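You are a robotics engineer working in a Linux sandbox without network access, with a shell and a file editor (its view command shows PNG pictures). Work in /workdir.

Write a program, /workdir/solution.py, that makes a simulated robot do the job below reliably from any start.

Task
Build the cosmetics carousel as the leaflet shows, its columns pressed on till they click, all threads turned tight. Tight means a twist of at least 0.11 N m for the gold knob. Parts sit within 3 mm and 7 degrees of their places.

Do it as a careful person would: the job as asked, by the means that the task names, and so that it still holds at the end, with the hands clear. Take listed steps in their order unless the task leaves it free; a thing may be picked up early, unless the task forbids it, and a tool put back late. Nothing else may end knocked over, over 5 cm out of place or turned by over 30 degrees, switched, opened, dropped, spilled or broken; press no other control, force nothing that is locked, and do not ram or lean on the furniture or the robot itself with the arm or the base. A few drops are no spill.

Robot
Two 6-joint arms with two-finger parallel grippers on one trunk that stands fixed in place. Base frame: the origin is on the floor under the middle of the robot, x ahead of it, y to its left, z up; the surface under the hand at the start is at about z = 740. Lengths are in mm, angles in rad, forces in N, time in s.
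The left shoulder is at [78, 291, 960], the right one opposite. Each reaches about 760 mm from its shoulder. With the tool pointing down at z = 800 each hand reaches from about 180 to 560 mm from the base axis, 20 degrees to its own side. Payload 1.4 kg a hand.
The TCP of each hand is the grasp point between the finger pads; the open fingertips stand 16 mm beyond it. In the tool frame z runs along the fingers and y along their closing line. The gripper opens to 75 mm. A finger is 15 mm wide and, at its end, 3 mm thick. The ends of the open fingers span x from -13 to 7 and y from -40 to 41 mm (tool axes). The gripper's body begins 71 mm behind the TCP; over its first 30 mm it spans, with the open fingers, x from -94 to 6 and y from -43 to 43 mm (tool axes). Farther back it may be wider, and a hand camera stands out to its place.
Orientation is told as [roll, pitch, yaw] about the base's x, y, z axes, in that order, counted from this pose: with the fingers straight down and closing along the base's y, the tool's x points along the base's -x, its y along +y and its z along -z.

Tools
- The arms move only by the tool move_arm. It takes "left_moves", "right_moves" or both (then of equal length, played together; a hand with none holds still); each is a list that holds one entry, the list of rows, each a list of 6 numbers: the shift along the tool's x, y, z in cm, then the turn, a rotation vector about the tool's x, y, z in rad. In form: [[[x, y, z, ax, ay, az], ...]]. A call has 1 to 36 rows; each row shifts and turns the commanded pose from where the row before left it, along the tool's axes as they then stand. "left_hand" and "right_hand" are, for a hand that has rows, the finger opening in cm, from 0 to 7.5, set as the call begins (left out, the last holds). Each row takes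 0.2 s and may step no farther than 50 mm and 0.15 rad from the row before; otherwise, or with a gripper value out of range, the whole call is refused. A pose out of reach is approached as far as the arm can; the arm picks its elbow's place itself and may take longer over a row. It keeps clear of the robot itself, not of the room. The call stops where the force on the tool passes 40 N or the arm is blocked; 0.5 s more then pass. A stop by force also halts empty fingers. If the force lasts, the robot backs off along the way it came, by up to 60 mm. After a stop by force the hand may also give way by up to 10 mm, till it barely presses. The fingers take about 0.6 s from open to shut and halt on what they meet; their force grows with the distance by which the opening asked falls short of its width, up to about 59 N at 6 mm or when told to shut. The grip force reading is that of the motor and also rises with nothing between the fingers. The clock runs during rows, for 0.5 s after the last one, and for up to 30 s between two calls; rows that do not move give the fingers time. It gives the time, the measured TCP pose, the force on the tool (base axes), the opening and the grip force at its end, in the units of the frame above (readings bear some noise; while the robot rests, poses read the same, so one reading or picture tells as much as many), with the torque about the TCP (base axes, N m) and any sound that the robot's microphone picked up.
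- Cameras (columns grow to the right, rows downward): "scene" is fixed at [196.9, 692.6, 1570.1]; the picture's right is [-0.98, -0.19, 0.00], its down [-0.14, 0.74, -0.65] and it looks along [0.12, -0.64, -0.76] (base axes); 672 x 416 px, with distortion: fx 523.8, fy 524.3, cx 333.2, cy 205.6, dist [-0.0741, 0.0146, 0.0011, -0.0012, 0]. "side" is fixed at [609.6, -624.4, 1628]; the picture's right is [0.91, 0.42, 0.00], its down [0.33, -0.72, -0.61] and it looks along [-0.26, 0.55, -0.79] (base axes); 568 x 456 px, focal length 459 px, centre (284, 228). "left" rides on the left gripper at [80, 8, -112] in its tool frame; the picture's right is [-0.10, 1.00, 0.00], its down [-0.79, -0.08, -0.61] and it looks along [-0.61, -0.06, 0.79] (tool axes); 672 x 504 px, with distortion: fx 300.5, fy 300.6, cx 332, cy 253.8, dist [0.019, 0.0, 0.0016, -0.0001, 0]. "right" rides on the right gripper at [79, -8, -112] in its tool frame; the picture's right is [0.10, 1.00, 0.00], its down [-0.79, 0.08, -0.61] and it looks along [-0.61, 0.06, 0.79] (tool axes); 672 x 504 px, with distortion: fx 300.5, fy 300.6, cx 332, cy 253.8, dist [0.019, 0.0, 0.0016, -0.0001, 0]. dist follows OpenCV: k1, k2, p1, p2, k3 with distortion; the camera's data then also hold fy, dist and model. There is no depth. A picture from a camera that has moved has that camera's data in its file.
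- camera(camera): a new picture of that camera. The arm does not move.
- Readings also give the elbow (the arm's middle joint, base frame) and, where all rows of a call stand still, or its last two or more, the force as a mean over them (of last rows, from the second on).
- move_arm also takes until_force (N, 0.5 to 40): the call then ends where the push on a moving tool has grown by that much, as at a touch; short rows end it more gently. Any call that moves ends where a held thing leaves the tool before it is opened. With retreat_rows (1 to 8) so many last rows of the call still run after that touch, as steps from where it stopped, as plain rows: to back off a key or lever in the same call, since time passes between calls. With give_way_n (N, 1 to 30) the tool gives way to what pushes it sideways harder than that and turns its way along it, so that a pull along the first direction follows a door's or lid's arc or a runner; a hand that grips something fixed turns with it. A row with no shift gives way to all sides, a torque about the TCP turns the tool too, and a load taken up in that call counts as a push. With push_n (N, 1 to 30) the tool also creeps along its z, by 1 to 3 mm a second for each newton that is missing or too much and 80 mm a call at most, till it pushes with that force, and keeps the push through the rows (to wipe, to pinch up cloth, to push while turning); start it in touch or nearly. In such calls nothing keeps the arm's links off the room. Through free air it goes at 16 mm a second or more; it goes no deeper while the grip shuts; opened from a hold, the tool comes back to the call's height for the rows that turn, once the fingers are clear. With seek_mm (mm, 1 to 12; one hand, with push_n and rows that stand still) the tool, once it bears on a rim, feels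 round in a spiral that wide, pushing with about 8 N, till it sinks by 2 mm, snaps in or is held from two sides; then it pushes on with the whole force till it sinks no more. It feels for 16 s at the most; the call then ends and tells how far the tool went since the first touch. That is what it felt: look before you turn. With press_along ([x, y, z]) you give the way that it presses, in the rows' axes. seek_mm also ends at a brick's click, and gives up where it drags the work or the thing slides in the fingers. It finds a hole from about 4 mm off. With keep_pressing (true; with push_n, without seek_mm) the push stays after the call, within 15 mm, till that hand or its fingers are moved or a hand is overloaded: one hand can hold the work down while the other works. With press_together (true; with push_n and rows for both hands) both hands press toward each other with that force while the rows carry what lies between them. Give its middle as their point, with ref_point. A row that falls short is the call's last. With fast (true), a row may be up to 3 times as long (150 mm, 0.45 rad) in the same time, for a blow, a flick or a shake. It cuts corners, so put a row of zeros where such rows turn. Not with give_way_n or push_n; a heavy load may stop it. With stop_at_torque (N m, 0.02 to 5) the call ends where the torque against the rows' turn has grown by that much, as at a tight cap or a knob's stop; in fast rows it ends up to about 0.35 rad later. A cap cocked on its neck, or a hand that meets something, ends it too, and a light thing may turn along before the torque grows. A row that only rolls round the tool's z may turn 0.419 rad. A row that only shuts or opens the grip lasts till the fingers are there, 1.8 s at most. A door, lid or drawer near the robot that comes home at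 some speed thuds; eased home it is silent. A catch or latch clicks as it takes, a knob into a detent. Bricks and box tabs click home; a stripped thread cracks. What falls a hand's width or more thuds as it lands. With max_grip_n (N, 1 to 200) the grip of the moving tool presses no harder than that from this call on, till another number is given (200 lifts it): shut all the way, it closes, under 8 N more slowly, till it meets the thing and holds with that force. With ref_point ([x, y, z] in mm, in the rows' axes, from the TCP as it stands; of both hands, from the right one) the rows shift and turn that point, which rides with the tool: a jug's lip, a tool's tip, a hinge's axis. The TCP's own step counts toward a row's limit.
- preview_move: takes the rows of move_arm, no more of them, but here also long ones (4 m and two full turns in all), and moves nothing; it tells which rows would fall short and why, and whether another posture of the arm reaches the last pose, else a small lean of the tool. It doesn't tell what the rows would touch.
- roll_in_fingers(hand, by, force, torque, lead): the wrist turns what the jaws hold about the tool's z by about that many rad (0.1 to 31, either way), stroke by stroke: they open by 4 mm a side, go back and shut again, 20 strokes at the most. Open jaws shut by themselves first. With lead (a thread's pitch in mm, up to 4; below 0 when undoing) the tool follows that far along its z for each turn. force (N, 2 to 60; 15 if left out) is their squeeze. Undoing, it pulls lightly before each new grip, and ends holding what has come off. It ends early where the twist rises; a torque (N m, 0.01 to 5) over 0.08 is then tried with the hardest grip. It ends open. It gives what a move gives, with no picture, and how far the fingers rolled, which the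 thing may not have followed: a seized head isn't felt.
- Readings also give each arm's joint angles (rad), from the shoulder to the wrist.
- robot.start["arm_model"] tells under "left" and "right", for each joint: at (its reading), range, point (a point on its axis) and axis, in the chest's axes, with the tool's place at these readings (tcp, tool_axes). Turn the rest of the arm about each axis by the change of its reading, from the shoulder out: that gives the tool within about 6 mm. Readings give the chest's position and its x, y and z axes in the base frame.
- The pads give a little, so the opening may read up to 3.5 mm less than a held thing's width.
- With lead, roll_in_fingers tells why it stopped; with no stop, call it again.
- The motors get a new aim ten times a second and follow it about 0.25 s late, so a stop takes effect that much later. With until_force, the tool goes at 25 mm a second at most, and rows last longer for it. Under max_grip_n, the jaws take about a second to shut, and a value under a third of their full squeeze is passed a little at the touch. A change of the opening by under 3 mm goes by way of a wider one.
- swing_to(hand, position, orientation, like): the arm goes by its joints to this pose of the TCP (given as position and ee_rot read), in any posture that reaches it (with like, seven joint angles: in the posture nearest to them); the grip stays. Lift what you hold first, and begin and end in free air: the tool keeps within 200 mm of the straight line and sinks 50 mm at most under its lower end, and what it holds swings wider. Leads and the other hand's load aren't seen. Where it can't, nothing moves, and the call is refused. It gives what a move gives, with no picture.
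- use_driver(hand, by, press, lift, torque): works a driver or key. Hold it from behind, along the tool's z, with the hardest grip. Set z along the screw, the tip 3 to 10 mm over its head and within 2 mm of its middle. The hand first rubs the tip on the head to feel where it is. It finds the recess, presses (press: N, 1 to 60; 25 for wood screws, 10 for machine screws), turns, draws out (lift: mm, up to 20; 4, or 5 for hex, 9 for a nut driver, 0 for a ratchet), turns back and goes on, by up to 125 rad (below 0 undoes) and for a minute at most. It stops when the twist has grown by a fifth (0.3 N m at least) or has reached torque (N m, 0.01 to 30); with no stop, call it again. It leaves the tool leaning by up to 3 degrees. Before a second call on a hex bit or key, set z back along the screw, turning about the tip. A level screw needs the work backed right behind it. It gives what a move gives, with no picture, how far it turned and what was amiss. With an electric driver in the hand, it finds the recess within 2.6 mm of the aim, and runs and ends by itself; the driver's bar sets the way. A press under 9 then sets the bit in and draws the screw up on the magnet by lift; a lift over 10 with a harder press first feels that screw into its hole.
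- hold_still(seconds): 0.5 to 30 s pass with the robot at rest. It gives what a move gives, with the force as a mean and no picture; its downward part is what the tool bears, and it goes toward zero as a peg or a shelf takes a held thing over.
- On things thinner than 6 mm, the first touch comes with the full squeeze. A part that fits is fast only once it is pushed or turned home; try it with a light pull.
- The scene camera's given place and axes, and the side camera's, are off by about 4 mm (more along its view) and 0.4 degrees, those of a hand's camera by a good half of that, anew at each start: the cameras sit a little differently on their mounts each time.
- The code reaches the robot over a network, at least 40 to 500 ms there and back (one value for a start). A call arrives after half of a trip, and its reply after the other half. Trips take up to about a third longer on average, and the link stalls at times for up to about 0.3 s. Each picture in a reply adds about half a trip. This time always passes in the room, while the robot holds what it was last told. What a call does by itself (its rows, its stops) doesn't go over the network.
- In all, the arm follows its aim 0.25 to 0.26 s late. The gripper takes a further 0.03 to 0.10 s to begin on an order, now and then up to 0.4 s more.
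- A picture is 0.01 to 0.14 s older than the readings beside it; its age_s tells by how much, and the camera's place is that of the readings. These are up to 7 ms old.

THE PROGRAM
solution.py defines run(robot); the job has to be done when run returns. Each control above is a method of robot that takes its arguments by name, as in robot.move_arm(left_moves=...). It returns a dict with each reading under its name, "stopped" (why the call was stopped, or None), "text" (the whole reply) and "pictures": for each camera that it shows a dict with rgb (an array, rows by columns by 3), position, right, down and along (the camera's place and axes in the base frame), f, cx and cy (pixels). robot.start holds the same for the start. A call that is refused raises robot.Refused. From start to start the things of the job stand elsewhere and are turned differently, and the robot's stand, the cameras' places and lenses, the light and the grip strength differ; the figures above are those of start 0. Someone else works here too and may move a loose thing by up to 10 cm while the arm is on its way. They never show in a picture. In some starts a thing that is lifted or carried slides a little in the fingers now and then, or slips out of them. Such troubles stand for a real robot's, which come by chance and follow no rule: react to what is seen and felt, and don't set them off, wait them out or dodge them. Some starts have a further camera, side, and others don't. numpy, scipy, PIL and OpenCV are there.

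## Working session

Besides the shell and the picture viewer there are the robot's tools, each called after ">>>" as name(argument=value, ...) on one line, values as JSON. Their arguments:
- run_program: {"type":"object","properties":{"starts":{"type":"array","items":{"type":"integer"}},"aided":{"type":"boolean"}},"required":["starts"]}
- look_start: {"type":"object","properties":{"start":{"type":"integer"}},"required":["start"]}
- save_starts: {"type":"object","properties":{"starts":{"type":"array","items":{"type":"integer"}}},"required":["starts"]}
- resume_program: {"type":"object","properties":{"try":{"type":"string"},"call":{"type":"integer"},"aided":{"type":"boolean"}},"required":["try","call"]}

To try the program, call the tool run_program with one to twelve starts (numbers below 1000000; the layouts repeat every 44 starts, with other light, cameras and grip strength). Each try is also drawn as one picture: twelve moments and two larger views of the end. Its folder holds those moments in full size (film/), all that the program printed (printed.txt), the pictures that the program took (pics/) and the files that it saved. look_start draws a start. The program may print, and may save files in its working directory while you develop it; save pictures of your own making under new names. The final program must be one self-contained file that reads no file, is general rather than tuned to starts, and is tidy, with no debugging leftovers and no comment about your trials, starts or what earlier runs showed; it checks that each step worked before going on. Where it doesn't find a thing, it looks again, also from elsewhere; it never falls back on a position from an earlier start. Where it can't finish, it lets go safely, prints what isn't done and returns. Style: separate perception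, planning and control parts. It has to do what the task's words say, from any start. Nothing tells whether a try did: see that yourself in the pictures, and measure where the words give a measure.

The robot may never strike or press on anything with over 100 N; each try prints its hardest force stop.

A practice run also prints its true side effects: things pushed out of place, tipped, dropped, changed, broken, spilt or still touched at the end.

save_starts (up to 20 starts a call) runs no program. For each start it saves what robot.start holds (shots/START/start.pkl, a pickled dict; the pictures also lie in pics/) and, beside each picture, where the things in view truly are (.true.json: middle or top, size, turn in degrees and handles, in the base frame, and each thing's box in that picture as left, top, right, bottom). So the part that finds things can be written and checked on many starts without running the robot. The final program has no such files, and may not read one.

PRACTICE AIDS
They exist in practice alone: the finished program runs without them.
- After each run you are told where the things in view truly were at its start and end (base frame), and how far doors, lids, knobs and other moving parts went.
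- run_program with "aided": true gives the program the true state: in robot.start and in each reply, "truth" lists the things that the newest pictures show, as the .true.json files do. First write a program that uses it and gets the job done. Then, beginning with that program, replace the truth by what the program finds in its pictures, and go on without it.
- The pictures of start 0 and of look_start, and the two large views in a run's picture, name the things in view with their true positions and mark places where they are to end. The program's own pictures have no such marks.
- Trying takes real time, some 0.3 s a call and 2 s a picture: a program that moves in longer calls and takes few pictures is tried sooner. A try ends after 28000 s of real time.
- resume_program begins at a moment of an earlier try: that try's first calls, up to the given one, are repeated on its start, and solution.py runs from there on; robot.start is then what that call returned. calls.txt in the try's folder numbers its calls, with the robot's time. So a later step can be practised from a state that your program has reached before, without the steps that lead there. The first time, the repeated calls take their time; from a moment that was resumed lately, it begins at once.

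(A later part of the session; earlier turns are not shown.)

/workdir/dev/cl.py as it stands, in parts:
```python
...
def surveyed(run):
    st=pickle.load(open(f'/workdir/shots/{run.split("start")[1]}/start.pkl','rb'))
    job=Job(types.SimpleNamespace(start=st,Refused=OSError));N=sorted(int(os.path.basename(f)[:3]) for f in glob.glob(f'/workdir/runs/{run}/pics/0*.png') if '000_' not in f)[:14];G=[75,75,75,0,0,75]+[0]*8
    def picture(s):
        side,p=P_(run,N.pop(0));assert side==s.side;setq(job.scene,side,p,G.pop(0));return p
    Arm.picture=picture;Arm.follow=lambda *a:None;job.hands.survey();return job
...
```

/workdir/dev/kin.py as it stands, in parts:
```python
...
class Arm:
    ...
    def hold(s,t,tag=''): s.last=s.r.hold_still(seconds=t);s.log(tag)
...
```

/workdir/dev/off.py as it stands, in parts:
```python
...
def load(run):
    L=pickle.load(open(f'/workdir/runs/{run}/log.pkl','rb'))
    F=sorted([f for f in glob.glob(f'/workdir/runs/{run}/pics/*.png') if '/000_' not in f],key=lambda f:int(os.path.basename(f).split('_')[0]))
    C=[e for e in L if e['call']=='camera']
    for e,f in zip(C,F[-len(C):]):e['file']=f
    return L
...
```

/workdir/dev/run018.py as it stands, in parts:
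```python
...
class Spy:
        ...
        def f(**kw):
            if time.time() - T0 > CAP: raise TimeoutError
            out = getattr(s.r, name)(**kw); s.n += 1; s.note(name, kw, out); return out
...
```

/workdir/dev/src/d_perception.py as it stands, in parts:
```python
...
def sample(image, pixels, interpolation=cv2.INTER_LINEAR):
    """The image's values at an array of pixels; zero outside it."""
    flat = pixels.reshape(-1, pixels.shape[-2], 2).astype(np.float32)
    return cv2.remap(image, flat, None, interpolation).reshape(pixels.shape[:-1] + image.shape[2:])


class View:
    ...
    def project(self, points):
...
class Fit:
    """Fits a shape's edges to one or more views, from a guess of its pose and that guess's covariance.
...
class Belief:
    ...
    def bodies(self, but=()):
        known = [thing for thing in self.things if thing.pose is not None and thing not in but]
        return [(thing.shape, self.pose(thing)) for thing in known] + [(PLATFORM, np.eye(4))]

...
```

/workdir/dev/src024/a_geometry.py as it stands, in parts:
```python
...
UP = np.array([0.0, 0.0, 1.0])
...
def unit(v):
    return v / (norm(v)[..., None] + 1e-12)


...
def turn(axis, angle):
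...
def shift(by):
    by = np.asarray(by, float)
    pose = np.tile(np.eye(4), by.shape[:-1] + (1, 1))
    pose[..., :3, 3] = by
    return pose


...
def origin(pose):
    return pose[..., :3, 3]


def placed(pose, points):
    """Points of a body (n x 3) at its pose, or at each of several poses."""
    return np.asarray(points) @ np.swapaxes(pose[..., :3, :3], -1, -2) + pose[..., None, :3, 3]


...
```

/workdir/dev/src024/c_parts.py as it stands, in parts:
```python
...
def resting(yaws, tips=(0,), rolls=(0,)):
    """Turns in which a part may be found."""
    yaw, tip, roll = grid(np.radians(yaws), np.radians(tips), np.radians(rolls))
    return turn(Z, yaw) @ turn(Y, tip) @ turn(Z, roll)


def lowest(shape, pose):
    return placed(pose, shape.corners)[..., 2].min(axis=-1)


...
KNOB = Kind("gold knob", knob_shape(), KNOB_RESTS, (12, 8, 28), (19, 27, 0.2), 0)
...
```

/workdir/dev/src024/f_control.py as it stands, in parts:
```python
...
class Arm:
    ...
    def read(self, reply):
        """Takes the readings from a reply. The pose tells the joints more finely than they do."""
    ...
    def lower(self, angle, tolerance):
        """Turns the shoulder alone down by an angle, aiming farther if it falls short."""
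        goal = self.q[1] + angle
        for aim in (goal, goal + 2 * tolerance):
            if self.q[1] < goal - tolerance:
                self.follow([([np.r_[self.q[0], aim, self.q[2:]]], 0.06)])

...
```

```bash
cd /workdir && cat > /tmp/c2.py <<'EOF'
exec(open('/workdir/dev/cl.py').read())
runs=_a[1:]
ost=stem_turned
for run in runs:
    rec=[]
    def st_(pose,views):
        head = KNOB.hold[0] * UP
        poses = shift(placed(pose, [head])[0]) @ resting(range(0, 360, 4), range(90, 181, 4)) @ shift(-head)
        points = placed(poses, np.r_[[0.5 * UP], 5.4 * turn(Z, np.arange(8) * np.pi / 4)[:, :3, 0]])
        darkness, count = 0.0, 1.0;per=[]
        for view in views:
            facing = np.sum(unit(origin(poses) - view.eye) * poses[:, :3, 2], axis=1) > 0.5
            brightness = sample(view.tints[..., 2], view.project(points))
            d=facing * np.clip(brightness[:, 1:].min(axis=1) - brightness[:, 0], -0.3, 0.6);per.append((facing,d))
            darkness += d
            count += facing
        darkness /= count;i=darkness.argmax()
        rec.append((pose,views,poses[i],darkness[i],[round(float(d[i]),2) for f,d in per if f[i]]))
        return ost(pose,views)
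    stem_turned=st_
    t0=time.time();job=surveyed(run);sc=job.scene;k=sc.things[19]
    tr=[x for f in glob.glob(f'/workdir/shots/{run.split("start")[1]}/pics/*.true.json') for x in (lambda d:d if isinstance(d,list) else d.get('things',d))(json.load(open(f))) if 'knob' in str(x).lower()]
    print(run,round(time.time()-t0),'truth',str(tr[:1])[:260])
    for pose,views,p2,d,per in rec:
        b=sc.bodies(but=[k]);cv=np.diag([1,1,1,.04,.04,.04])**2
        f1=Fit(k.shape,pose,cv,views,b);f2=Fit(k.shape,p2,cv,views,b)
        print('   fit',origin(pose).round(),pose[:3,2].round(2),'sup %.2f'%f1.support,'| turned',origin(p2).round(),p2[:3,2].round(2),'dark %.2f'%d,per,'sup %.2f'%f2.support,'low %.1f'%lowest(k.shape,p2),flush=True)
    print('   final',None if k.pose is None else (origin(k.pose).round(),k.pose[:3,2].round(2)),flush=True)
EOF
(python /tmp/c2.py 024_start30803 024_start30826 024_start30838 024_start30839 024_start30831 024_start30835 > /tmp/o1 2>&1 &
python /tmp/c2.py 024_start30841 024_start30836 024_start30842 024_start30811 024_start30817 024_start30820 > /tmp/o2 2>&1; wait); sleep 20; cat /tmp/o1 /tmp/o2
```

```text
024_start30803 43 truth []
   fit [386.  39. 748.] [ 0.02 -0.01  1.  ] sup 0.83 | turned [381.  21. 768.] [ 0.31  0.95 -0.07] dark 0.21 [0.41] sup 0.33 low 754.2
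   final (array([379.,  24., 764.]), array([0.43, 0.89, 0.12]))
024_start30826 47 truth []
   fit [382.  30. 748.] [ 0.05 -0.01  1.  ] sup 0.76 | turned [373.  46. 767.] [ 0.5  -0.87  0.  ] dark 0.25 [0.5] sup 0.36 low 754.7
   final (array([374.,  43., 764.]), array([ 0.61, -0.79, -0.05]))
024_start30838 53 truth []
   fit [739. -43. 742.] [-0.71  0.41  0.57] sup 0.61 | turned [713. -35. 767.] [ 0.62  0.   -0.79] dark 0.41 [0.06, 0.6, 0.6, 0.6, 0.6] sup 0.55 low 741.0
   final (array([713., -35., 767.]), array([ 0.64, -0.04, -0.77]))
024_start30839 59 truth []
   fit [546.  26. 748.] [-0.01  0.01  1.  ] sup 0.83 | turned [531.  39. 767.] [ 0.77 -0.64  0.  ] dark 0.15 [0.14, 0.3] sup 0.36 low 755.2
   final (array([546.,  26., 748.]), array([-0.,  0.,  1.]))
024_start30831 53 truth []
   fit [ 659. -268.  747.] [-0.24  0.06  0.97] sup 0.61 | turned [ 643. -282.  765.] [0.62 0.79 0.  ] dark 0.00 [] sup 0.35 low 753.2
   final (array([ 655., -267.,  748.]), array([-0., -0.,  1.]))
024_start30835 43 truth []
   fit [ 311. -122.  749.] [-0.04 -0.01  1.  ] sup 0.81 | turned [ 307. -141.  768.] [0.17 0.98 0.  ] dark 0.16 [-0.06, 0.55] sup 0.43 low 755.5
   final (array([ 310., -122.,  748.]), array([-0.,  0.,  1.]))
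024_start30841 53 truth []
   final None
024_start30836 44 truth []
   fit [ 603. -124.  747.] [-0.02  0.03  1.  ] sup 0.83 | turned [ 605. -120.  785.] [-0.15 -0.19 -0.97] dark 0.01 [0.03, 0.03, -0.02] sup 0.43 low 758.5
   final (array([ 602., -124.,  748.]), array([-0.,  0.,  1.]))
024_start30842 55 truth []
   fit [402. -26. 747.] [ 0.   -0.03  1.  ] sup 0.85 | turned [397.  -8. 768.] [ 0.24 -0.97 -0.07] dark 0.14 [0.28] sup 0.38 low 754.0
   final (array([402., -27., 748.]), array([ 0., -0.,  1.]))
024_start30811 51 truth []
   fit [681.   4. 764.] [ 0.09 -0.01 -1.  ] sup 0.72 | turned [681.   5. 764.] [ 0.1  -0.02 -0.99] dark 0.45 [0.6, 0.6, 0.6, 0.6, 0.31] sup 0.72 low 738.9
   final (array([680.,   4., 765.]), array([ 0.11, -0.01, -0.99]))
024_start30817 47 truth []
   fit [ 631. -186.  748.] [-0.03  0.01  1.  ] sup 0.86 | turned [ 613. -194.  767.] [0.91 0.41 0.  ] dark 0.16 [0.51, 0.43, -0.3] sup 0.41 low 754.4
   final (array([ 630., -186.,  748.]), array([-0.,  0.,  1.]))
024_start30820 47 truth []
   fit [ 584. -210.  747.] [-0.03  0.04  1.  ] sup 0.87 | turned [ 579. -228.  766.] [0.24 0.97 0.  ] dark 0.00 [] sup 0.37 low 754.2
   final (array([ 584., -210.,  748.]), array([-0.,  0.,  1.]))
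```

```bash
cd /workdir && sed -n 380,654p dev/src/f_control.py; cat runs/024_start30838/printed.txt
```

```text
        arm.grip(opening(max(arm.gap + 1, width)))
        self.slide(side, -BACK_OFF * tool[:3, 2])
        self.look(side)

    def recover(self):
        """After a step went wrong: takes in what has fallen, and draws the hands clear."""
        for side, arm in self.arms.items():
            self.planner.shunned[side].append(self.scene.tool(side))
            thing = self.scene.held(side)
            if thing and arm.gap < EMPTY_GAP:
                self.unhand(thing)
                self.scene.fall(thing)
                thing = None
            arm.load = thing.kind.hold[2] if thing else 0.0
            if self.planner.clearance(side, arm.q, arm.gap, thing).min() < 5:
                with suppress(Trouble):
                    arm.relax()
                    self.slide(side, 30 * UP, 0.2) if thing else self.let_go(side)

    def set_down(self, thing, places):
        """Sets a held thing down on the mat, at the handiest of the places."""
        side = thing.holder
        self.park(OTHER[side])
        pose = self.planner.placing(thing, places, 20)[0]
        if pose is None:
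            raise Trouble(f"the {thing.kind.name} can't be set down there")
        q = self.scene.linkages[side].solve(rise(-1) @ pose @ inverse(thing.pose))
        line = self.planner.straight(side, q, 25 * UP)[::-1]
        self.go(side, line[0], then=[(line, 0.15)])
        self.arms[side].press(q, -2.5 * UP)
        self.arms[side].relax()
        self.let_go(side)
        self.scene.level(thing)

    def home(self, thing, base, seat):
        """Where a held thing belongs, turned as it is held as far as its symmetry allows."""
        period = thing.kind.period if base.kind.period else 0
        return turned_like(base.pose @ seat, self.scene.pose(thing), period)

    def entry(self, side, joint, seat):
        """How a part stands on its base as it begins to go in. The shoulder lowers it on a slant, so a
        divider on the near side has its inner end raised, to pass the hub."""
        place = joint.base.pose @ seat
        facing = place[:3, 0] @ unit(origin(self.scene.linkages[side].base - place))
        pitch = np.interp(facing, [0.1, 0.55], [0, 0.05]) * (joint.kind in DIVIDERS)
        return seat @ rise(joint.depth + 30 * pitch) @ turn(Y, pitch)

    def hover(self, thing, entry, height=HOVER):
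        """Brings a held thing to just over its entry, so that lowering the shoulder alone takes it there."""
        side = thing.holder
        linkage = self.scene.linkages[side]
        q = linkage.solve(entry @ inverse(thing.pose))
        if joint_room(q) < 0:
            raise Trouble(f"the place of the {thing.kind.name} is out of reach")
        q[1] += height / linkage.jacobian(q, origin(entry))[2, 1]
        line = self.planner.straight(side, q, 22 * UP)[::-1]
        self.go(side, line[0], then=[(line, 0.15)])

    def line_up(self, thing, joint, seat, offset):
        """Looks and corrects till the hovering thing is in line with its seat; gives the shoulder's
        turn that then brings it to the entry."""
        side = thing.holder
        arm, tolerance = self.arms[side], joint.play / np.array([1, 1, 1, 500, 600, 200])
        for attempt in range(8):
            self.look(side)
            self.check_held(thing)
            if joint.base.lost:
                raise Trouble(f"the {joint.base.kind.name} is not where it was")
            entry = self.home(thing, joint.base, self.entry(side, joint, seat @ shift([*offset, 0])))
            change = self.planner.last_turns(side, thing.pose, entry, joint.girth)
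            if np.abs(change[3:]).max() > 0.035 or change[1] < 0.003 or attempt == 4:
                self.slide(side, 12 * UP)
                self.hover(thing, entry, HOVER + 1.5 + attempt)
            elif not thing.misses:
                arm.nudge(change * [0, 0, 0, 1, 1, 1], tolerance)
                left = self.planner.last_turns(side, thing.pose, entry, joint.girth)
                if np.all(np.abs(left) + 0.15 * np.abs(change) < (1.5 + 0.3 * attempt) * tolerance):
                    return left[1]
        raise Trouble(f"the {thing.kind.name} can't be lined up")

    def short_of(self, thing, joint, seat):
        """How far a held thing is above its seat; for a divider, its higher end."""
        pose = inverse(joint.base.pose @ seat) @ self.scene.pose(thing)
        return pose[2, 3] + abs(pose[2, 0]) * joint.girth * (thing.kind in DIVIDERS)

    def insert(self, thing, joint, seat, offset):
        """Lowers a hovering thing into its seat; tells whether it went in."""
        side = thing.holder
        lower = self.line_up(thing, joint, seat, offset)
        arm, linkage = self.arms[side], self.scene.linkages[side]
        sink = -linkage.jacobian(arm.q, origin(self.scene.pose(thing)))[2, 1]
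        arm.lower(lower + ENTERED / sink, 1.2 / sink)
        home, pose = self.home(thing, joint.base, seat @ rise(-1)), self.scene.pose(thing)
        if thing.kind in DIVIDERS:
            home = shift(origin(home - pose)) @ pose
        seated = linkage.solve(home @ inverse(thing.pose))
        if joint_room(seated) < 0:
            raise Trouble(f"the place of the {thing.kind.name} is out of reach")
        arm.follow([([seated], 0.08)])
        self.scene.loosen([thing], [0.3, 0.1, 0.3, 0.003, 0.02, 0.003])
        self.touched(joint.base)
        if thing.kind is KNOB:
            arm.press(seated, -LIGHT_FORCE * UP)
            arm.relax()
        if thing.kind is KNOB or self.watcher:
            self.look(side)
        return self.short_of(thing, joint, seat) < max(2, joint.depth - 4.5)

    def fit(self, thing, joint):
        """Puts a held thing into one of the joint's seats and keeps hold of it; gives that seat."""
        side, scene = thing.holder, self.scene
        self.park(OTHER[side])
        pose, index = self.planner.placing(thing, joint.base.pose @ joint.seats, joint.depth + HOVER)
        if pose is None:
            raise Trouble(f"the {thing.kind.name} can't be put in with this grip")
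        seat = joint.seats[index]
        if thing.shape.size > 50:
            tool = pose @ rise(joint.depth + 30) @ inverse(thing.pose)
            below = joint.base if joint.base.shape.size > 50 else joint.base.base
            q = self.planner.viewpoint(self.views[side], placed(below.pose, below.shape.corners),
                                       shift(-origin(tool))[None] @ tool,
                                       scene.linkages[side].solve(pose @ rise(joint.depth) @ inverse(thing.pose)))
            if q is not None:
                self.go(side, q)
                self.look(side)
                self.check_held(thing)
        period = thing.kind.period if joint.base.kind.period else 0
        self.hover(thing, turned_like(joint.base.pose @ self.entry(side, joint, seat), pose, period))
        if thing.kind in DIVIDERS:
            self.watch(thing)
        for offset in joint.play * np.array(SEARCH_PATTERN):
            if self.insert(thing, joint, seat, offset):
                return inverse(joint.base.pose) @ self.home(thing, joint.base, seat)
            self.slide(side, (joint.depth + 18 - self.short_of(thing, joint, seat)) * UP, 0.15)
            self.watch(thing)
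            self.hover(thing, self.home(thing, joint.base, self.entry(side, joint, seat)))
            self.look(OTHER[side])
        raise Trouble(f"the {thing.kind.name} does not go in")

    def touched(self, thing):
        """Allows that a thing, and each one that it sits on, gave way a little."""
        while thing:
            spin = 0.05 if thing.kind is LARGE_TRAY else 0.005
            self.scene.loosen(self.scene.stack(thing), [0.4, 0.4, 0.1, 0.002, 0.002, spin])
            thing = thing.base

    def all_clicked(self):
        """Whether each built-in column was heard to click, and again after it was heard to come loose."""
        heard = " ".join(self.sounds)
        built = [thing for thing in self.scene.things if thing.kind in COLUMNS and thing.base]
        return heard.count("snap") - heard.count("pop") >= len(built)

    def press_till_clicked(self, side, q):
        """Presses down the middle of the carousel, ever harder, till all its columns have clicked."""
        for force in CLICK_FORCES:
            self.arms[side].press(q, -force * UP)
            if self.all_clicked():
                break
        self.arms[side].relax()

    def push_home(self, thing, joint, seat):
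        """Presses an inserted thing down, lets go of it and checks that it sits."""
        side = thing.holder
        arm = self.arms[side]
        q = self.planner.straight(side, arm.q, -np.clip(self.short_of(thing, joint, seat), 0, 5) * UP)[-1]
        thing.base, thing.seat = joint.base, seat
        with suppress(Trouble):
            if thing.kind in (*ASIDE, KNOB):
                arm.press(q, -LIGHT_FORCE * UP)
                arm.relax()
            else:
                self.press_till_clicked(side, q)
        self.let_go(side)
        self.check_seat(side, thing)
        if thing.kind in COLUMNS and not self.all_clicked():
            thing.base = None
            raise Trouble(f"the {thing.kind.name} did not click")

    def check_seat(self, side, thing):
        """Raises Trouble if the pictures show the thing out of its seat, or the seat empty. Unless the newest
        one shows it seated, the hands first look from elsewhere."""
        eyes = []
        for looker in (side, side, OTHER[side], OTHER[side]):
            if thing.seen and thing.seated:
                return
            eyes.append(self.views[looker].eye)
            if looker != side:
                with suppress(Trouble):
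                    self.park(side)
            self.look_closer(looker, thing, eyes)
        if thing.lost or not thing.seated:
            thing.base, thing.misses = None, 0 if thing.seen else 2
            raise Trouble(f"the {thing.kind.name} does not sit in its place")

    def turn_carousel(self, carousel, angle, transfer):
        """Turns the built parts on their foot by the topmost one, which comes first."""
        side, scene = transfer.side, self.scene
        self.park(OTHER[side])
        self.clasp(carousel[0], transfer)
        centre = origin(carousel[0].pose)
        arc = scene.linkages[side].solve(spun(scene.tool(side), centre, np.linspace(0, angle, 9)))
        arc = arc[np.cumprod(joint_room(arc) > 0) > 0]
        self.arms[side].follow([(arc, 0.4)])
        scene.spin(carousel, angle * (len(arc) - 1) / 8)
        self.let_go(side)

    def stroking(self, side, knob, turns):
        """The postures in which a hand holds the knob with each of the tool's turns."""
        head = placed(knob.base.pose @ knob.seat, [KNOB.hold[0] * UP])[0]
        postures = self.scene.linkages[side].solve(shift(head) @ turns)
        if np.sum(joint_room(postures) > 0.03) < 2:
            raise Trouble("the gold knob is out of reach")
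        return postures[joint_room(postures) > 0.03]

    def turn_knob(self, side, knob, turns):
        """Takes the open hand back round the knob, grips it and makes one stroke: a brisk one while the
        knob is far from its seat, else in short steps. Tells whether the knob has got tight."""
        arm, postures = self.arms[side], self.stroking(side, knob, turns)
        to_go = np.clip(THREAD_TURN - self.screwed, turn_left(knob) - 4, turn_left(knob) + LAST_TURN)
        free_steps = min(int((to_go - LAST_TURN) / STROKE_STEP), len(postures) - 1)
        arm.resync()
        arm.follow([(postures[norm(postures - arm.q).argmin()::-1], 0.95)])
        arm.grip(0, SCREWING_GRIP if free_steps > 4 else TIGHTENING_GRIP)
        if arm.gap < KNOB.hold[1] - 4.5:
            raise Trouble("the fingers did not close on the gold knob")
        steps = resisted = 0
        if free_steps > 4:
            steps = free_steps
            arm.stroke(postures[:steps + 1], 3, 0.85)
        while free_steps <= 4 and steps < len(postures) - 2 and resisted < 2:
            steps += 2 - resisted
            resisted = resisted + 1 if arm.stroke(postures[steps - 1:steps + 1], 1.5, 0.6) > TIGHT else 0
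        self.screwed += steps * STROKE_STEP
        arm.relax()
        arm.grip(opening(KNOB.hold[1]))
        self.follow_knob(side, knob, steps * STROKE_STEP)
        return resisted == 2

    def follow_knob(self, side, knob, angle):
        """Takes in that the knob has been turned by an angle, and looks how far it has sunk."""
        knob.pose = knob.pose @ rise(-min(angle, turn_left(knob)) / THREAD_TURN * THREAD_LENGTH)
        self.touched(knob)
        self.scene.loosen([knob], [0.3, 0.3, 1, 0.005, 0.005, 0])
        self.look(side)
        knob.seat = rise(np.clip((inverse(knob.base.pose) @ knob.pose)[2, 3], KNOB_SEAT, KNOB_SEAT + THREAD_LENGTH))
        if knob.lost:
            raise Trouble("the gold knob is not on its stud")

    def screw_on(self, knob, hold, turns):
        """Holds the brush plate, screws the knob down with the other hand and turns it tight."""
        side = OTHER[hold.side]
        self.park(side)
        self.clasp(knob.base, hold)
        self.scene.put(knob, knob.base.pose @ knob.seat, [0.7, 0.7, 1, 0.01, 0.01, 0])
        grip = inverse(knob.pose) @ shift(placed(knob.pose, [KNOB.hold[0] * UP])[0]) @ turns[len(turns) // 2]
        self.clasp(knob, Transfer(side, grip, KNOB.hold[1]), SCREWING_GRIP)
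        self.arms[side].grip(opening(KNOB.hold[1]))
        limit = self.screwed + 1.2 * turn_left(knob) + 3 * LAST_TURN
        while not self.turn_knob(side, knob, turns):
            if self.screwed > limit:
                raise Trouble("the gold knob does not get tight")
        self.tight = True
        self.let_go(side)
        self.let_go(hold.side, hold.span)

    def press_down(self, top, transfer):
        """Presses the whole carousel together by its top part."""
        side = transfer.side
        self.park(OTHER[side])
        self.clasp(top, transfer)
        with suppress(Trouble):
            self.press_till_clicked(side, self.arms[side].q)
        self.let_go(side)
        if not self.all_clicked():
            raise Trouble("a column has come loose")
Trying again: the gold knob is not where it was.
Trying again: the right arm stopped: stopped in row 12 (right hand): the force on the tool passed its limit at 40 N (the readings are from after the stop); the commanded pose is now the measured one.
Trying again: the right arm stopped: stopped in row 6 (right hand): the force on the tool passed its limit at 40 N (the readings are from after the stop); the commanded pose is now the measured one.
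Trying again: the tall divider is not where it was.
Trying again: the fingers did not close on the large tray.
Trying again: the right arm stopped: stopped in row 16 (right hand): the force on the tool passed its limit at 40 N (the readings are from after the stop); the commanded pose is now the measured one.
Trying again: the tall divider can't be lined up.
Trying again: the tall divider can't be lined up.
Trying again: no hand can bring the gold knob to its place.
Trying again: no hand can bring the gold knob to its place.
Trying again: no hand can bring the gold knob to its place.
Trying again: no hand can bring the gold knob to its place.
Trying again: no hand can bring the gold knob to its place.
Trying again: no hand can bring the gold knob to its place.
Trying again: no hand can bring the gold knob to its place.
Trying again: no hand can bring the gold knob to its place.
Trying again: no hand can bring the gold knob to its place.
Trying again: no hand can bring the gold knob to its place.
Trying again: no hand can bring the gold knob to its place.
Trying again: no hand can bring the gold knob to its place.
Stopped: the gold knob is not in its place. Not done: 1 x gold knob, tightening the knob.
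```

```bash
cd /workdir && cat dev/cs.py; sed -n 60,130p runs/024_start30838/calls.txt | cut -c1-150; ls runs/024_start30838/pics | grep png | sed -n 15,60p | tr '\n' ' '; grep -n -i "stopp\|limit" runs/024_start30838/calls.txt | cut -c1-200 | head -20
```

```text
# cs.py RUN from to [step] : contact sheet of a try's pictures
import sys,glob,cv2,numpy as np,os
d='/workdir/runs/'+sys.argv[1];N=lambda f:int(os.path.basename(f).split('_')[0])
F=sorted(glob.glob(d+'/pics/*.png'),key=N)
if ',' in sys.argv[2]:F=[f for f in F if N(f) in eval(sys.argv[2])]
else:F=[f for f in F if int(sys.argv[2])<=N(f)<=int(sys.argv[3])][::int(sys.argv[4]) if len(sys.argv)>4 else 1]
cols=2 if len(F)<5 else 3 if len(F)<10 else 4 if len(F)<21 else 6;W=1344//cols;ims=[]
for f in F:
    c=cv2.resize(cv2.imread(f)[:376],(W,int(W*.56)),interpolation=cv2.INTER_AREA);c=(255*(c/255)**.75).astype(np.uint8);cv2.putText(c,os.path.basename(f)[:5],(3,14),0,.45,(0,255,255));ims.append(c)
ims+=[0*ims[0]]*(-len(ims)%cols)
cv2.imwrite('/workdir/dev/m.png',np.vstack([np.hstack(ims[i:i+cols]) for i in range(0,len(ims),cols)]))
60 151.4 s camera
61 164.3 s swing_to
62 167.9 s move_arm
63 168.1 s camera
64 172.6 s move_arm
65 174.0 s move_arm
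66 176.6 s move_arm
67 176.8 s camera
68 178.1 s swing_to
69 185.5 s move_arm
70 187.2 s move_arm
71 188.6 s move_arm
72 189.7 s move_arm
73 192.5 s move_arm
74 192.7 s camera
75 216.0 s swing_to
76 222.6 s move_arm
77 222.8 s camera
78 232.4 s swing_to
79 237.3 s move_arm
80 237.6 s camera
81 238.8 s swing_to
82 244.7 s move_arm
83 244.9 s camera
84 264.8 s swing_to
85 270.4 s move_arm
86 271.4 s swing_to
87 276.3 s move_arm
88 276.6 s camera
89 279.8 s move_arm
90 281.1 s move_arm
91 282.4 s move_arm
92 283.8 s move_arm
93 285.1 s move_arm
94 286.3 s move_arm
95 288.9 s move_arm
96 289.1 s camera
97 290.4 s swing_to
98 295.8 s move_arm
99 296.0 s camera
100 297.4 s swing_to
101 304.2 s move_arm
102 304.4 s camera
103 306.0 s move_arm
104 307.4 s move_arm
105 308.7 s move_arm
106 310.1 s move_arm
107 311.4 s move_arm
108 311.7 s camera
109 313.3 s move_arm
110 313.6 s camera
111 315.1 s move_arm
112 317.7 s move_arm
113 319.8 s move_arm
114 322.4 s move_arm
115 324.1 s move_arm
116 325.5 s move_arm
117 326.6 s move_arm
118 329.4 s move_arm
119 329.6 s camera
120 331.1 s swing_to
121 336.6 s move_arm
122 337.6 s swing_to
123 342.9 s move_arm
124 343.2 s camera
125 346.4 s move_arm
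126 347.8 s move_arm
127 349.2 s move_arm
128 350.5 s move_arm
129 351.6 s move_arm
130 354.2 s move_arm
028_left.png 032_right.png 035_right.png 037_right.png 043_right.png 054_right.png 058_right.png 063_right.png 075_right.png 079_right.png 084_right.png 092_right.png 096_right.png 1001_right.png 1004_right.png 1007_right.png 100_right.png 1011_right.png 1014_right.png 1017_right.png 1020_right.png 1023_right.png 1026_right.png 1029_right.png 1033_right.png 1036_right.png 1039_right.png 1042_right.png 1045_right.png 1048_right.png 104_right.png 110_left.png 119_left.png 123_left.png 126_left.png 133_left.png 135_left.png 145_left.png 150_right.png 158_right.png 164_left.png 165_left.png 166_right.png 172_left.png 173_right.png 176_left.png 
```

```bash
cd /workdir && cat dev/src/e_planning.py
```

```text
# ======================================================================================
# Planning
# ======================================================================================

LEAFLET_GAP, LEAFLET_SLOPE, WALL_GAP = 38.0, 1.0, 170.0  # how the room closes in beyond the mat
BRUSH = 1.5  # how far a plan may take the fingertips into the mat or the table
BACK_OFF = 45.0  # how far the open hand stands back from a grip
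LEAST_LIFT = 10.0  # how far the arm must at least be able to raise a loose thing
FLAT_GRIP = 5.5  # how far above its middle the fingers take a divider that lies flat
HEEDED = 30.0  # things farther off than this are no concern
REGRIP_COST = 6.0
STROKE_STEP = 0.1
RIM_RADIUS, RIM_HEIGHT, RIM_THICKNESS = 41.0, 1.0, 4.4  # where the brush plate is held; rather low, so as not to lift it


def opening(width):
    """How far the fingers open for a thing of this width."""
    return min(75.0, width + (17 if width > 10 else 13))


def symmetries(kind):
    return turn(Z, np.arange(0, 2 * np.pi - 0.01, kind.period or np.pi / 12))


def grips(kind):
    """The ways to hold a kind of part: each a width, tool poses in the part's axes, and a drawback."""
    (height, width, _), (end, _, top) = kind.hold, kind.shape.corners.max(axis=0)
    finely = pointing(0, np.radians(np.arange(-180, 180, 3.75))) @ shift(-PAD)
    all_round = finely if kind is KNOB else finely[::2]
    from_above = all_round[all_round[:, 2, 2] < -0.3]
    ways = [(width, rise(height) @ (all_round if kind in (*COLUMNS, KNOB) else from_above), 0)]
    if kind in COLUMNS:
        ways += [(width, rise(0.6 * height) @ all_round, 0.2), (width, rise(6) @ all_round, 1),
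                 (14, rise(top - 1.5) @ from_above, 1.5)]
    if kind in DIVIDERS:
        flat = shift([0, -FLAT_GRIP, top / 2]) @ turn(X, QUARTER)
        ways += [(width, shift([14 - end, 0, height + 2]) @ from_above, 0.5), (top, flat @ from_above[1::2], 3)]
    if kind is LOW_DIVIDER:
        ways.append((2 * end, flat @ turn(Z, QUARTER) @ from_above[1::2], 3))
    if kind is KNOB:
        ways.append((15, rise(2) @ all_round[all_round[:, 2, 2] > 0.6], 2))
    if kind is SHORT_COLUMN:
        end_to_end = shift(kind.shape.centre) @ turn(X, [[QUARTER], [-QUARTER]]) @ finely
        ways.append((49, end_to_end.reshape(-1, 4, 4), 1))
    return ways


def shortest_way(costs, start, goal):
    """The nodes along the cheapest way through a table of costs; None if there is no way."""
    total, before = dijkstra(np.where(np.isfinite(costs), costs + 1e-6, 0), indices=start, return_predecessors=True)
    if np.isinf(total[goal]):
        return None
    way = [goal]
    while way[0] != start:
        way.insert(0, before[way[0]])
    return way


@dataclass
class Transfer:
    """How to pick a thing up, and where to set it down for a new grip if it can't go straight home."""
    side: str
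    grip: np.ndarray
    width: float
    skew: float = 0.0  # by how much the hand comes askew; the thing turns square as the fingers close
    spare: float = 0.0  # how much wider than usual the fingers open
    stopover: np.ndarray = None

    def tool(self, pose):
        """The tool's pose for taking the thing at this pose."""
        tool = pose @ self.grip
        return spun(tool, placed(tool, [PAD])[..., 0, :], self.skew) if self.skew else tool

    @property
    def span(self):
        return self.width + self.spare + 38 * abs(self.skew)


class Planner:
    """Chooses grips, postures and routes. It moves nothing."""

    def __init__(self, scene):
        self.scene = scene
        self.ghosts = []
        self.shunned = {side: [] for side in SIDES}  # poses of the tool at which something went wrong

    @contextmanager
    def imagining(self, poses, ghosts=()):
        """Lets plans be made as if things had other poses, or further bodies stood there."""
        actual = {thing: thing.pose for thing in poses}
        for thing in poses:
            thing.pose = poses[thing]
        self.ghosts = list(ghosts)
        yield
        self.ghosts = []
        for thing in poses:
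            thing.pose = actual[thing]

    def azimuth(self, side, point):
        return np.arctan2(*(point - origin(self.scene.linkages[side].base))[1::-1])

    def posture(self, side, radius, inward, height, heading=0.0, tilt=0.15):
        """A posture told from the arm's own base, with angles counted toward the robot's middle."""
        linkage, sense = self.scene.arms[side].nominal, -SIDES[side]
        over_base = shift([*origin(linkage.base)[:2], height]) @ turn(Z, sense * inward)
        return linkage.solve(over_base @ shift([radius, 0, 0]) @ pointing(sense * heading, tilt))

    def parked(self, side):
        return self.posture(side, 250, -0.5, 1030)

    def overlook(self, side, spot, heading):
        """A posture well above everything from which the hand's camera has a spot of the table before it."""
        linkage = self.scene.arms[side].nominal
        for height, tilt in itertools.product((190, 270, 350), np.arange(0.1, 1.2, 0.1)):
            turned = pointing(self.azimuth(side, spot) + heading, tilt)
            q = linkage.solve(shift(spot) @ turned @ shift([30, 0, -height / np.cos(tilt) - 30 * np.tan(tilt)]))
            if joint_room(q) > 0.1 and self.room(*robot_balls(linkage, q, 75)).min() > 20:
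                return q
        return self.parked(side)

    def room(self, centres, radii, ignore=()):
        """How far each ball stays from the table, the leaflets, the wall and the things."""
        mat, mat_pose = self.scene.mat
        height = centres[..., 2] - TABLE_TOP
        short = mat.corners[:, 0].max() - (centres - origin(mat_pose)) @ mat_pose[:3, 0]
        leaflet = (short + LEAFLET_GAP) * np.sin(LEAFLET_SLOPE) + height * np.cos(LEAFLET_SLOPE)
        room = np.min([height + BRUSH, leaflet, short + WALL_GAP], axis=0)
        for shape, pose in self.scene.bodies(but=ignore) + self.ghosts + [(mat, rise(-BRUSH) @ mat_pose)]:
            corners, margin = placed(pose, shape.corners), (radii + HEEDED)[..., None]
            near = np.all((centres > corners.min(axis=0) - margin) & (centres < corners.max(axis=0) + margin), -1)
            if near.any():
                room[near] = np.minimum(room[near], shape.distance(placed(inverse(pose), centres[near])))
        return np.minimum(room - radii, HEEDED)

    def clearance(self, side, q, gap, load=None, ignore=(), other_q=None, berth=10):
        """How far each ball of an arm stays from everything, from a berth round the other arm, and from
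        where the robot would stop it as too near itself."""
        arm, other = self.scene.arms[side], self.scene.arms[OTHER[side]]
        centres, radii = robot_balls(self.scene.linkages[side], q, gap, load)
        room = self.room(centres, radii, [*ignore, self.scene.held(side)])
        other_posture = (other.q, other.gap) if other_q is None else (other_q, 0)
        others, other_radii = robot_balls(self.scene.linkages[other.side], *other_posture)
        apart = (cdist(centres.reshape(-1, 3), others) - other_radii).min(axis=1).reshape(room.shape)
        as_read = PLATFORM.distance(robot_balls(arm.nominal, q, gap, load)[0]) - 5 * (radii < 15)
        palm = PLATFORM.distance(placed(arm.nominal.tool(q), PALM)) - 12
        return np.concatenate([np.min([room, apart - radii - berth, as_read - radii], axis=0), palm], axis=-1)

    def strain(self, side, tools, gap, ignore=(), dip=0.2):
        """How awkward each pose of the tool is; infinite where the arm can't take it, or where the
        fingers point down by less than dip."""
        strain = np.full(tools.shape[:-2], np.inf)
        able = tools[..., 2, 2] < -dip
        q = self.scene.linkages[side].solve(tools[able])
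        able[able] = within = joint_room(q) > 0.04
        q = q[within]
        cost = (np.arccos(-tools[able][:, 2, 2].clip(-1, 1)) / 0.7) ** 2 + 0.15 * norm(q[:, 4:]) ** 2
        cost += np.exp(-joint_room(q) / 0.15)
        cost += (6 + 18 * q[:, 3] ** 2) * np.exp((JOINT_LOW[2] - q[:, 2]) / 0.22)  # a stretched arm shakes
        for batch in batches(len(q), 250):
            room = self.clearance(side, q[batch], gap, None, ignore, self.parked(OTHER[side]))
            overlap = np.interp(room.min(axis=1), [-2.5, -0.5], [12, 0], left=np.inf)
            cost[batch] += overlap + 0.15 * np.exp(-room.clip(0) / 6).sum(axis=1)
        strain[able] = cost
        return strain

    def handling(self, side, thing, tools, width, lift, dip=0.2):
        """How awkward it is to take or leave the thing with each pose of the tool."""
        cost = self.strain(side, tools, opening(width), [thing], dip)
        for station, gap in ((tools, width), (tools @ rise(-BACK_OFF), opening(width)), (rise(lift) @ tools, width)):
            able = np.isfinite(cost)
            cost[able] += 0.2 * self.strain(side, station[able], gap, [thing], dip)
        for tool in self.shunned[side]:
            cost += 4 * np.exp(-np.sum(((tools - tool) / [0.5, 0.5, 0.5, 80]) ** 2, axis=(-2, -1)))
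        return cost

    def options(self, thing, places, lift, skew=0.0, roll=0.0, high=0.0, short=0.0):
        """The cost of each kind of grip at each place, and those grips as they suit the first place. The hand
        may come askew or rolled about its own axis, take hold higher up than it should, or stop short."""
        costs, transfers = [], []
        turns = inverse(places[0]) @ rise(high) @ places[0] @ symmetries(thing.kind)
        for side, (width, poses, drawback) in itertools.product(SIDES, grips(thing.kind)):
            every = Transfer(side, turns @ poses[:, None] @ turn(Z, roll) @ rise(-short), width, skew * (width < 30))
            cost = np.concatenate([self.handling(side, thing, every.tool(places[batch, None, None]), every.span, lift)
                                   for batch in batches(len(places), 12)])
            costs.append(cost.min(axis=2) + drawback + 4 * abs(skew) + 40 * abs(roll) + 0.4 * high + 3 * short)
            transfers += [replace(every, grip=alike[best]) for alike, best in zip(every.grip, cost[0].argmin(axis=1))]
        return np.hstack(costs), transfers

    def pickings(self, thing, lift, pressed=False):
        """The cost of each kind of grip on the thing where it is, and those grips. If there is none, the
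        planner is pressed to consider poorer ones."""
        skews = rolls = highs = shorts = (0,)
        if thing.kind in COLUMNS:
            skews = (0, 0.35, -0.35) + int(abs(thing.pose[2, 2]) < 0.8) * (0.7, -0.7, 1, -1)
            highs = (0, 5) if lean_of(thing.pose) > 0.8 else (0,)
        if thing.kind is KNOB:
            highs = (0, 3.5)
        if pressed and thing.kind in (KNOB, *DIVIDERS):
            rolls, highs = 0.15 * np.arange(-4, 5), (0, 2, 3.5)
        if pressed:
            shorts = (0, 3.5, 7) if thing.kind in COLUMNS else (0, 3.5)
        costs, transfers = zip(*(self.options(thing, thing.pose[None], lift, *variant)
                                 for variant in itertools.product(skews, rolls, highs, shorts)))
        costs = np.vstack(costs)
        if np.isinf(costs.min()) and not pressed and not thing.base:
            return self.pickings(thing, LEAST_LIFT, pressed=True)
        return costs.min(axis=0), [transfers[best][i] for i, best in enumerate(costs.argmin(axis=0))]

    def stopovers(self, thing):
        """Poses in which the thing could rest on free parts of the mat, in easy reach if possible."""
        mat, mat_pose = self.scene.mat
        size = thing.shape.size
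        half_x, half_y = mat.corners.max(axis=0)[:2] - 0.5 * size - 15
        spots = placed(mat_pose, np.transpose(grid(np.linspace(-half_x, half_x, 21),
                                                   np.linspace(-half_y, half_y, 45), [MAT_TOP + 3])))
        free = np.min([shape.distance(placed(inverse(pose) @ rise([0, 25]), spots))
                       for shape, pose in self.scene.bodies(but=[thing]) + self.ghosts], axis=(0, 1)) - size
        chosen = []
        for side in 5 * list(SIDES):
            reach = norm((spots - origin(self.scene.linkages[side].base))[:, :2])
            merit = np.where(free > 4, np.minimum(free, 50) - 0.15 * np.abs(reach - 380), -np.inf)
            if free.max() > 4:
                chosen.append(spots[merit.argmax()] - 3 * UP)
                free[norm(spots - chosen[-1]) < 80] = 0
        rests = resting(range(0, 360 if thing.kind in DIVIDERS else 90, 30))
        if thing.kind in (*COLUMNS, KNOB):
            rests = np.r_[rests, resting(AROUND[::2], [90]), resting(range(0, 90, 30), [180])]
        if thing.kind in DIVIDERS and lean_of(self.scene.pose(thing)) > 0.5:
            rests = np.r_[rests[:6], resting(AROUND[::2], [90], [0, 90])]
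        return (shift(np.reshape(chosen, (-1, 1, 3))) @ grounded(thing.shape, rests)).reshape(-1, 4, 4)

    def transfer(self, thing, goals, lift):
        """The first step of the best way to bring the thing to one of the goals; None if there is none."""
        costs, transfers = self.pickings(thing, lift)
        places, costs = [thing.pose, goals[0]], np.array([costs, self.options(thing, goals, lift)[0].min(axis=0)])
        if costs.sum(axis=0).min() > (8 if thing.kind in DIVIDERS else 2) * REGRIP_COST:
            places = np.r_[places, self.stopovers(thing)]
            costs = np.r_[costs, self.options(thing, places, 25)[0][2:]]
        hops = np.array([(cost + costs).min(axis=1) for cost in costs]) + REGRIP_COST
        way = shortest_way(hops, 0, 1)
        if way is None:
            return None
        best = transfers[np.argmin(costs[0] + costs[way[1]])]
        return replace(best, stopover=places[way[1]] if len(way) > 2 else None)

    def badly_placed(self, thing, tower):
        """Whether the thing has left the mat, or a tower that is yet to be built would cover it or make it
        hard to take."""
        if lowest(thing.shape, thing.pose) < MAT_TOP - 4.5:
            return True
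        apart = norm(placed(inverse(tower[1]) @ thing.pose, thing.shape.corners)[:, :2]).min()
        with self.imagining({}, [tower]):
            later = self.pickings(thing, 25)[0].min()
        return apart < tower[0].corners[:, 0].max() + 7 or later > self.pickings(thing, 25)[0].min() + REGRIP_COST

    def feasible(self, thing, goals, lift, poses):
        """Whether a thing could be taken where it is and left at a goal, if others had these poses."""
        with self.imagining(poses):
            return np.isfinite(self.pickings(thing, lift)[0].min() + self.options(thing, goals, lift)[0].min())

    def asides(self, thing, tower):
        """Transfers to where the thing is out of the tower's way, those first that leave it handiest."""
        now, transfers = self.pickings(thing, 25)
        with self.imagining({}, [tower]):
            places = np.r_[[thing.pose], self.stopovers(thing)]
            there = self.options(thing, places, 25)[0]
        costs = (now + there).min(axis=1) + there.min(axis=1) + REGRIP_COST * lean_of(places)
        return [replace(transfers[np.argmin(now + there[i])], stopover=places[i])
                for i in np.argsort(costs) if i and np.isfinite(costs[i])]

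    def turning(self, thing, goals, lift, carousel):
        """The first part of a turn of the carousel that makes the thing's goals on it much easier to
        reach, and a grip on the carousel's top part to do that with; None if there is none."""
        top, centre = carousel[0], origin(carousel[0].pose)
        width, holds, _ = grips(top.kind)[0]
        holds = np.concatenate(symmetries(top.kind)[:, None] @ holds)
        sides = [side for side in SIDES if side != thing.holder]
        taking = None if thing.holder else self.pickings(thing, lift)[0]

        def turned(angle):
            return self.imagining({part: spun(part.pose, centre, angle) for part in carousel})

        def reaching(angle):
            with turned(angle):
                if thing.holder:
                    return self.leavings(thing, spun(goals, centre, angle), lift)[0].min()
                leaving = self.options(thing, spun(goals, centre, angle), lift)[0]
                return min((taking + leaving).min(), 3 * (leaving.min() + REGRIP_COST))

        def holding(angle):
            with turned(angle):
                return np.array([self.handling(side, top, top.pose @ holds, width, 0) for side in sides])

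        if reaching(0) < 1.3 * REGRIP_COST:
            return None
        whole = min(np.arange(-7, 8) * 0.42, key=lambda angle: reaching(angle) + abs(angle) + 2 * bool(angle))
        for angle in whole / np.arange(1, 5) if whole and np.isfinite(reaching(whole)) else ():
            costs = holding(0) + holding(angle / 2) + holding(angle)
            if costs.min() < 8 * REGRIP_COST:
                side, hold = np.unravel_index(costs.argmin(), costs.shape)
                return angle, Transfer(sides[side], holds[hold], width, spare=-4)
        return None

    def screwing(self, knob):
        """How one hand holds the brush plate by its rim while the other strokes the knob round as far as
        it can: the hold, and the stroke as the tool's poses about the knob's head. None if there is no way."""
        plate, head = knob.base, placed(knob.pose, [KNOB.hold[0] * UP])[0]
        heading, roll = grid(np.radians(AROUND), [QUARTER, -QUARTER])
        pinches = rise(RIM_HEIGHT) @ pointing(heading, QUARTER) @ turn(Z, roll) @ shift(-PAD - RIM_RADIUS * UP)
        best, best_score = None, -np.inf
        for side, other in OTHER.items():
            headings = self.azimuth(side, head) + STROKE_STEP * np.arange(16, -17, -1)
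            tilts = np.radians(np.arange(0, 76, 7.5))
            turns = pointing(headings, tilts[:, None]) @ shift(-MID_PAD)
            q = self.scene.linkages[side].solve(shift(head) @ turns)
            able = (joint_room(q) > 0.15) & (q[..., 2] > 0.7)
            holds = Transfer(other, pinches, RIM_THICKNESS, spare=10)
            costs = self.handling(other, plate, holds.tool(plate.pose), holds.span, 0, dip=-0.2)
            for pinch, cost in zip(pinches[np.isfinite(costs)], costs[np.isfinite(costs)]):
                free, holding = able.copy(), self.scene.linkages[other].solve(plate.pose @ pinch)
                free[able] = self.clearance(side, q[able], opening(KNOB.hold[1]), None, [knob], holding, 5).min(axis=1) > 3
                for tilt, row, free_row in zip(tilts, turns, free):
                    stretches = np.cumsum(~free_row)
                    stroke = row[free_row & (stretches == np.bincount(stretches, free_row).argmax())]
                    score = np.log(len(stroke) + 1) - 0.5 * tilt ** 2 - 0.1 * cost
                    if len(stroke) > 6 and score > best_score:
                        best, best_score = (replace(holds, grip=pinch), stroke), score
        return best

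    def leavings(self, thing, goals, lift):
        """The cost of leaving a held thing, as it sits in the fingers, in each way at each goal; and those poses."""
        poses = np.array(goals)[:, None] @ symmetries(thing.kind)
        width = self.scene.arms[thing.holder].gap + 2
        tools = poses @ inverse(thing.pose)
        return np.minimum(self.handling(thing.holder, thing, rise(3) @ tools, width, lift - 3),
                          self.strain(thing.holder, rise(lift) @ tools, width) + 30), poses

    def placing(self, thing, goals, lift):
        """The best of the goals for a held thing, and its index."""
        cost, poses = self.leavings(thing, goals, lift)
        best = np.unravel_index(cost.argmin(), cost.shape)
        return (poses[best], best[0]) if np.isfinite(cost[best]) else (None, None)

    def straight(self, side, q, by):
        """Postures that shift the tool along a straight line, as far as it reaches."""
        linkage = self.scene.linkages[side]
        line = linkage.solve(shift(np.linspace(0, 1, 7)[:, None] * by) @ linkage.tool(q))
        return np.r_[[q], line[1:][np.cumprod(joint_room(line[1:]) > 0.02) > 0]]

    def route(self, side, goal, gap, sidesteps=(0,)):
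        """Postures that lead the arm and what it holds to the goal, clear of everything; or None."""
        linkage, start = self.scene.linkages[side], self.scene.arms[side].q
        load = self.scene.held(side)
        nodes = [start, goal, self.parked(side)]
        detours = np.transpose(grid([0, -60, -150], sidesteps, [0, 35, 80, 150, 240]))[1:]
        for tool in linkage.tool(np.array([start, goal])):
            nodes.extend(linkage.solve(shift(placed(turn(Z, self.azimuth(side, origin(tool))), detours)) @ tool))
        nodes = np.array(nodes[:2] + [q for q in nodes[2:] if joint_room(q) > 0.04])
        tightest = min(0.0, self.clearance(side, nodes[:2], gap, load).min() - 1)
        lengths = cdist(*[nodes * [500, 500, 450, 250, 180, 100]] * 2)
        costs, checked = lengths + 60, set()
        while way := shortest_way(costs, 0, 1):
            unchecked = set(itertools.pairwise(way)) - checked
            if not unchecked:
                return nodes[way[1:]]
            for a, b in unchecked:
                postures = np.linspace(nodes[a], nodes[b], int(lengths[a, b] / 15) + 3)
                room = self.clearance(side, postures, gap, load).min(axis=1)
                crowding = 25 * lengths[a, b] * np.mean((1 - room / HEEDED) ** 3)
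                costs[a, b] += crowding if room.min() > tightest else np.inf
            checked |= unchecked
        return self.route(side, goal, gap, (0, -110, 110)) if len(sidesteps) == 1 else None

    def viewpoint(self, view, points, turns, near, used=(), along=np.zeros(3)):
        """A posture from which the hand that took this view would see the points well: with one of the
        tool's turns, not far from the posture near, away from eyes already used, and looking along a
        given line if it can. None if none does."""
        side, arm, linkage = view.side, self.scene.arms[view.side], self.scene.linkages[view.side]
        load, middle = self.scene.held(side), points.mean(axis=0)
        mask = view.beside_fingers.copy()
        if load:
            view.cover(mask, placed(linkage.tool(view.q) @ load.pose, load.shape.corners))
        mask = cv2.blur(mask, (41, 41), borderType=cv2.BORDER_CONSTANT)
        across, down, distance = grid([-0.75, -0.4, 0, 0.4, 0.75], [-0.55, -0.3, 0], [170, 220, 280, 360, 460])
        sights = unit(np.c_[across, down, np.ones(len(down))]) * distance[:, None]
        tools = (shift(middle) @ turns[:, None] @ shift(-placed(linkage.mount, sights))).reshape(-1, 4, 4)
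        q = linkage.solve(tools)
        q = q[joint_room(q) > 0.06]
        q = q[self.clearance(side, q, arm.gap, load, berth=45).min(axis=1, initial=HEEDED) > 18]
        if not len(q):
            return None
        cameras, other = linkage.camera(q), self.scene.arms[OTHER[side]]
        eyes = origin(cameras)
        shown = sample(mask, view.project(placed(view.pose @ inverse(cameras), points)))
        shown *= ~behind(*robot_balls(self.scene.linkages[other.side], other.q, other.gap), eyes, points)
        cost = norm(eyes - middle) / 300 + 0.35 * norm(q - near) - 1.5 * np.abs(unit(eyes - middle) @ along)
        for eye in used:
            cost += 1.5 * np.exp(-(norm(unit(eyes - middle) - unit(eye - middle)) / 0.3) ** 2)
        best = np.argsort(cost - 3 * shown.mean(axis=1))[:60]
        for i, (shape, pose) in itertools.product(best, self.scene.bodies(but=[load])):
            if shape.distance(placed(inverse(pose), [middle]))[0] > 5:
                local = placed(inverse(pose), np.r_[[eyes[i]], points])
                shown[i] *= ~shape.hides(local[0], local[1:])
        if not load:
            cost[best] += 2 * (self.clearance(side, np.linspace(arm.q, q[best], 8)[2:], arm.gap).min(axis=(0, 2)) < 5)
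        return q[min(best, key=lambda i: cost[i] - 3 * shown[i].mean())]

    def last_turns(self, side, carried, goal, girth):
        """How the shoulder's lift and the wrist alone must turn to bring a pose that the tool carries
        to the goal. girth tells how much its turn about the upright counts."""
        arm, linkage = self.scene.arms[side], self.scene.linkages[side]
        joints, weight = [1, 3, 4, 5], np.array([1, 1, 1, 10, 10, girth])
        change = np.zeros(6)
        for _ in range(3):
            pose = linkage.tool(arm.q + change, arm.slack) @ carried
            rows = linkage.jacobian(arm.q + change, origin(pose))[:, joints] * weight[:, None]
            miss = twist_between(pose, goal) * weight
            change[joints] += np.linalg.solve(rows.T @ rows + 25 * np.eye(4), rows.T @ miss - 25 * change[joints])
        return change
```

```bash
cd /workdir && python dev/cs.py 024_start30838 "(92,96,100,104)"
```

```text
(no output)
```

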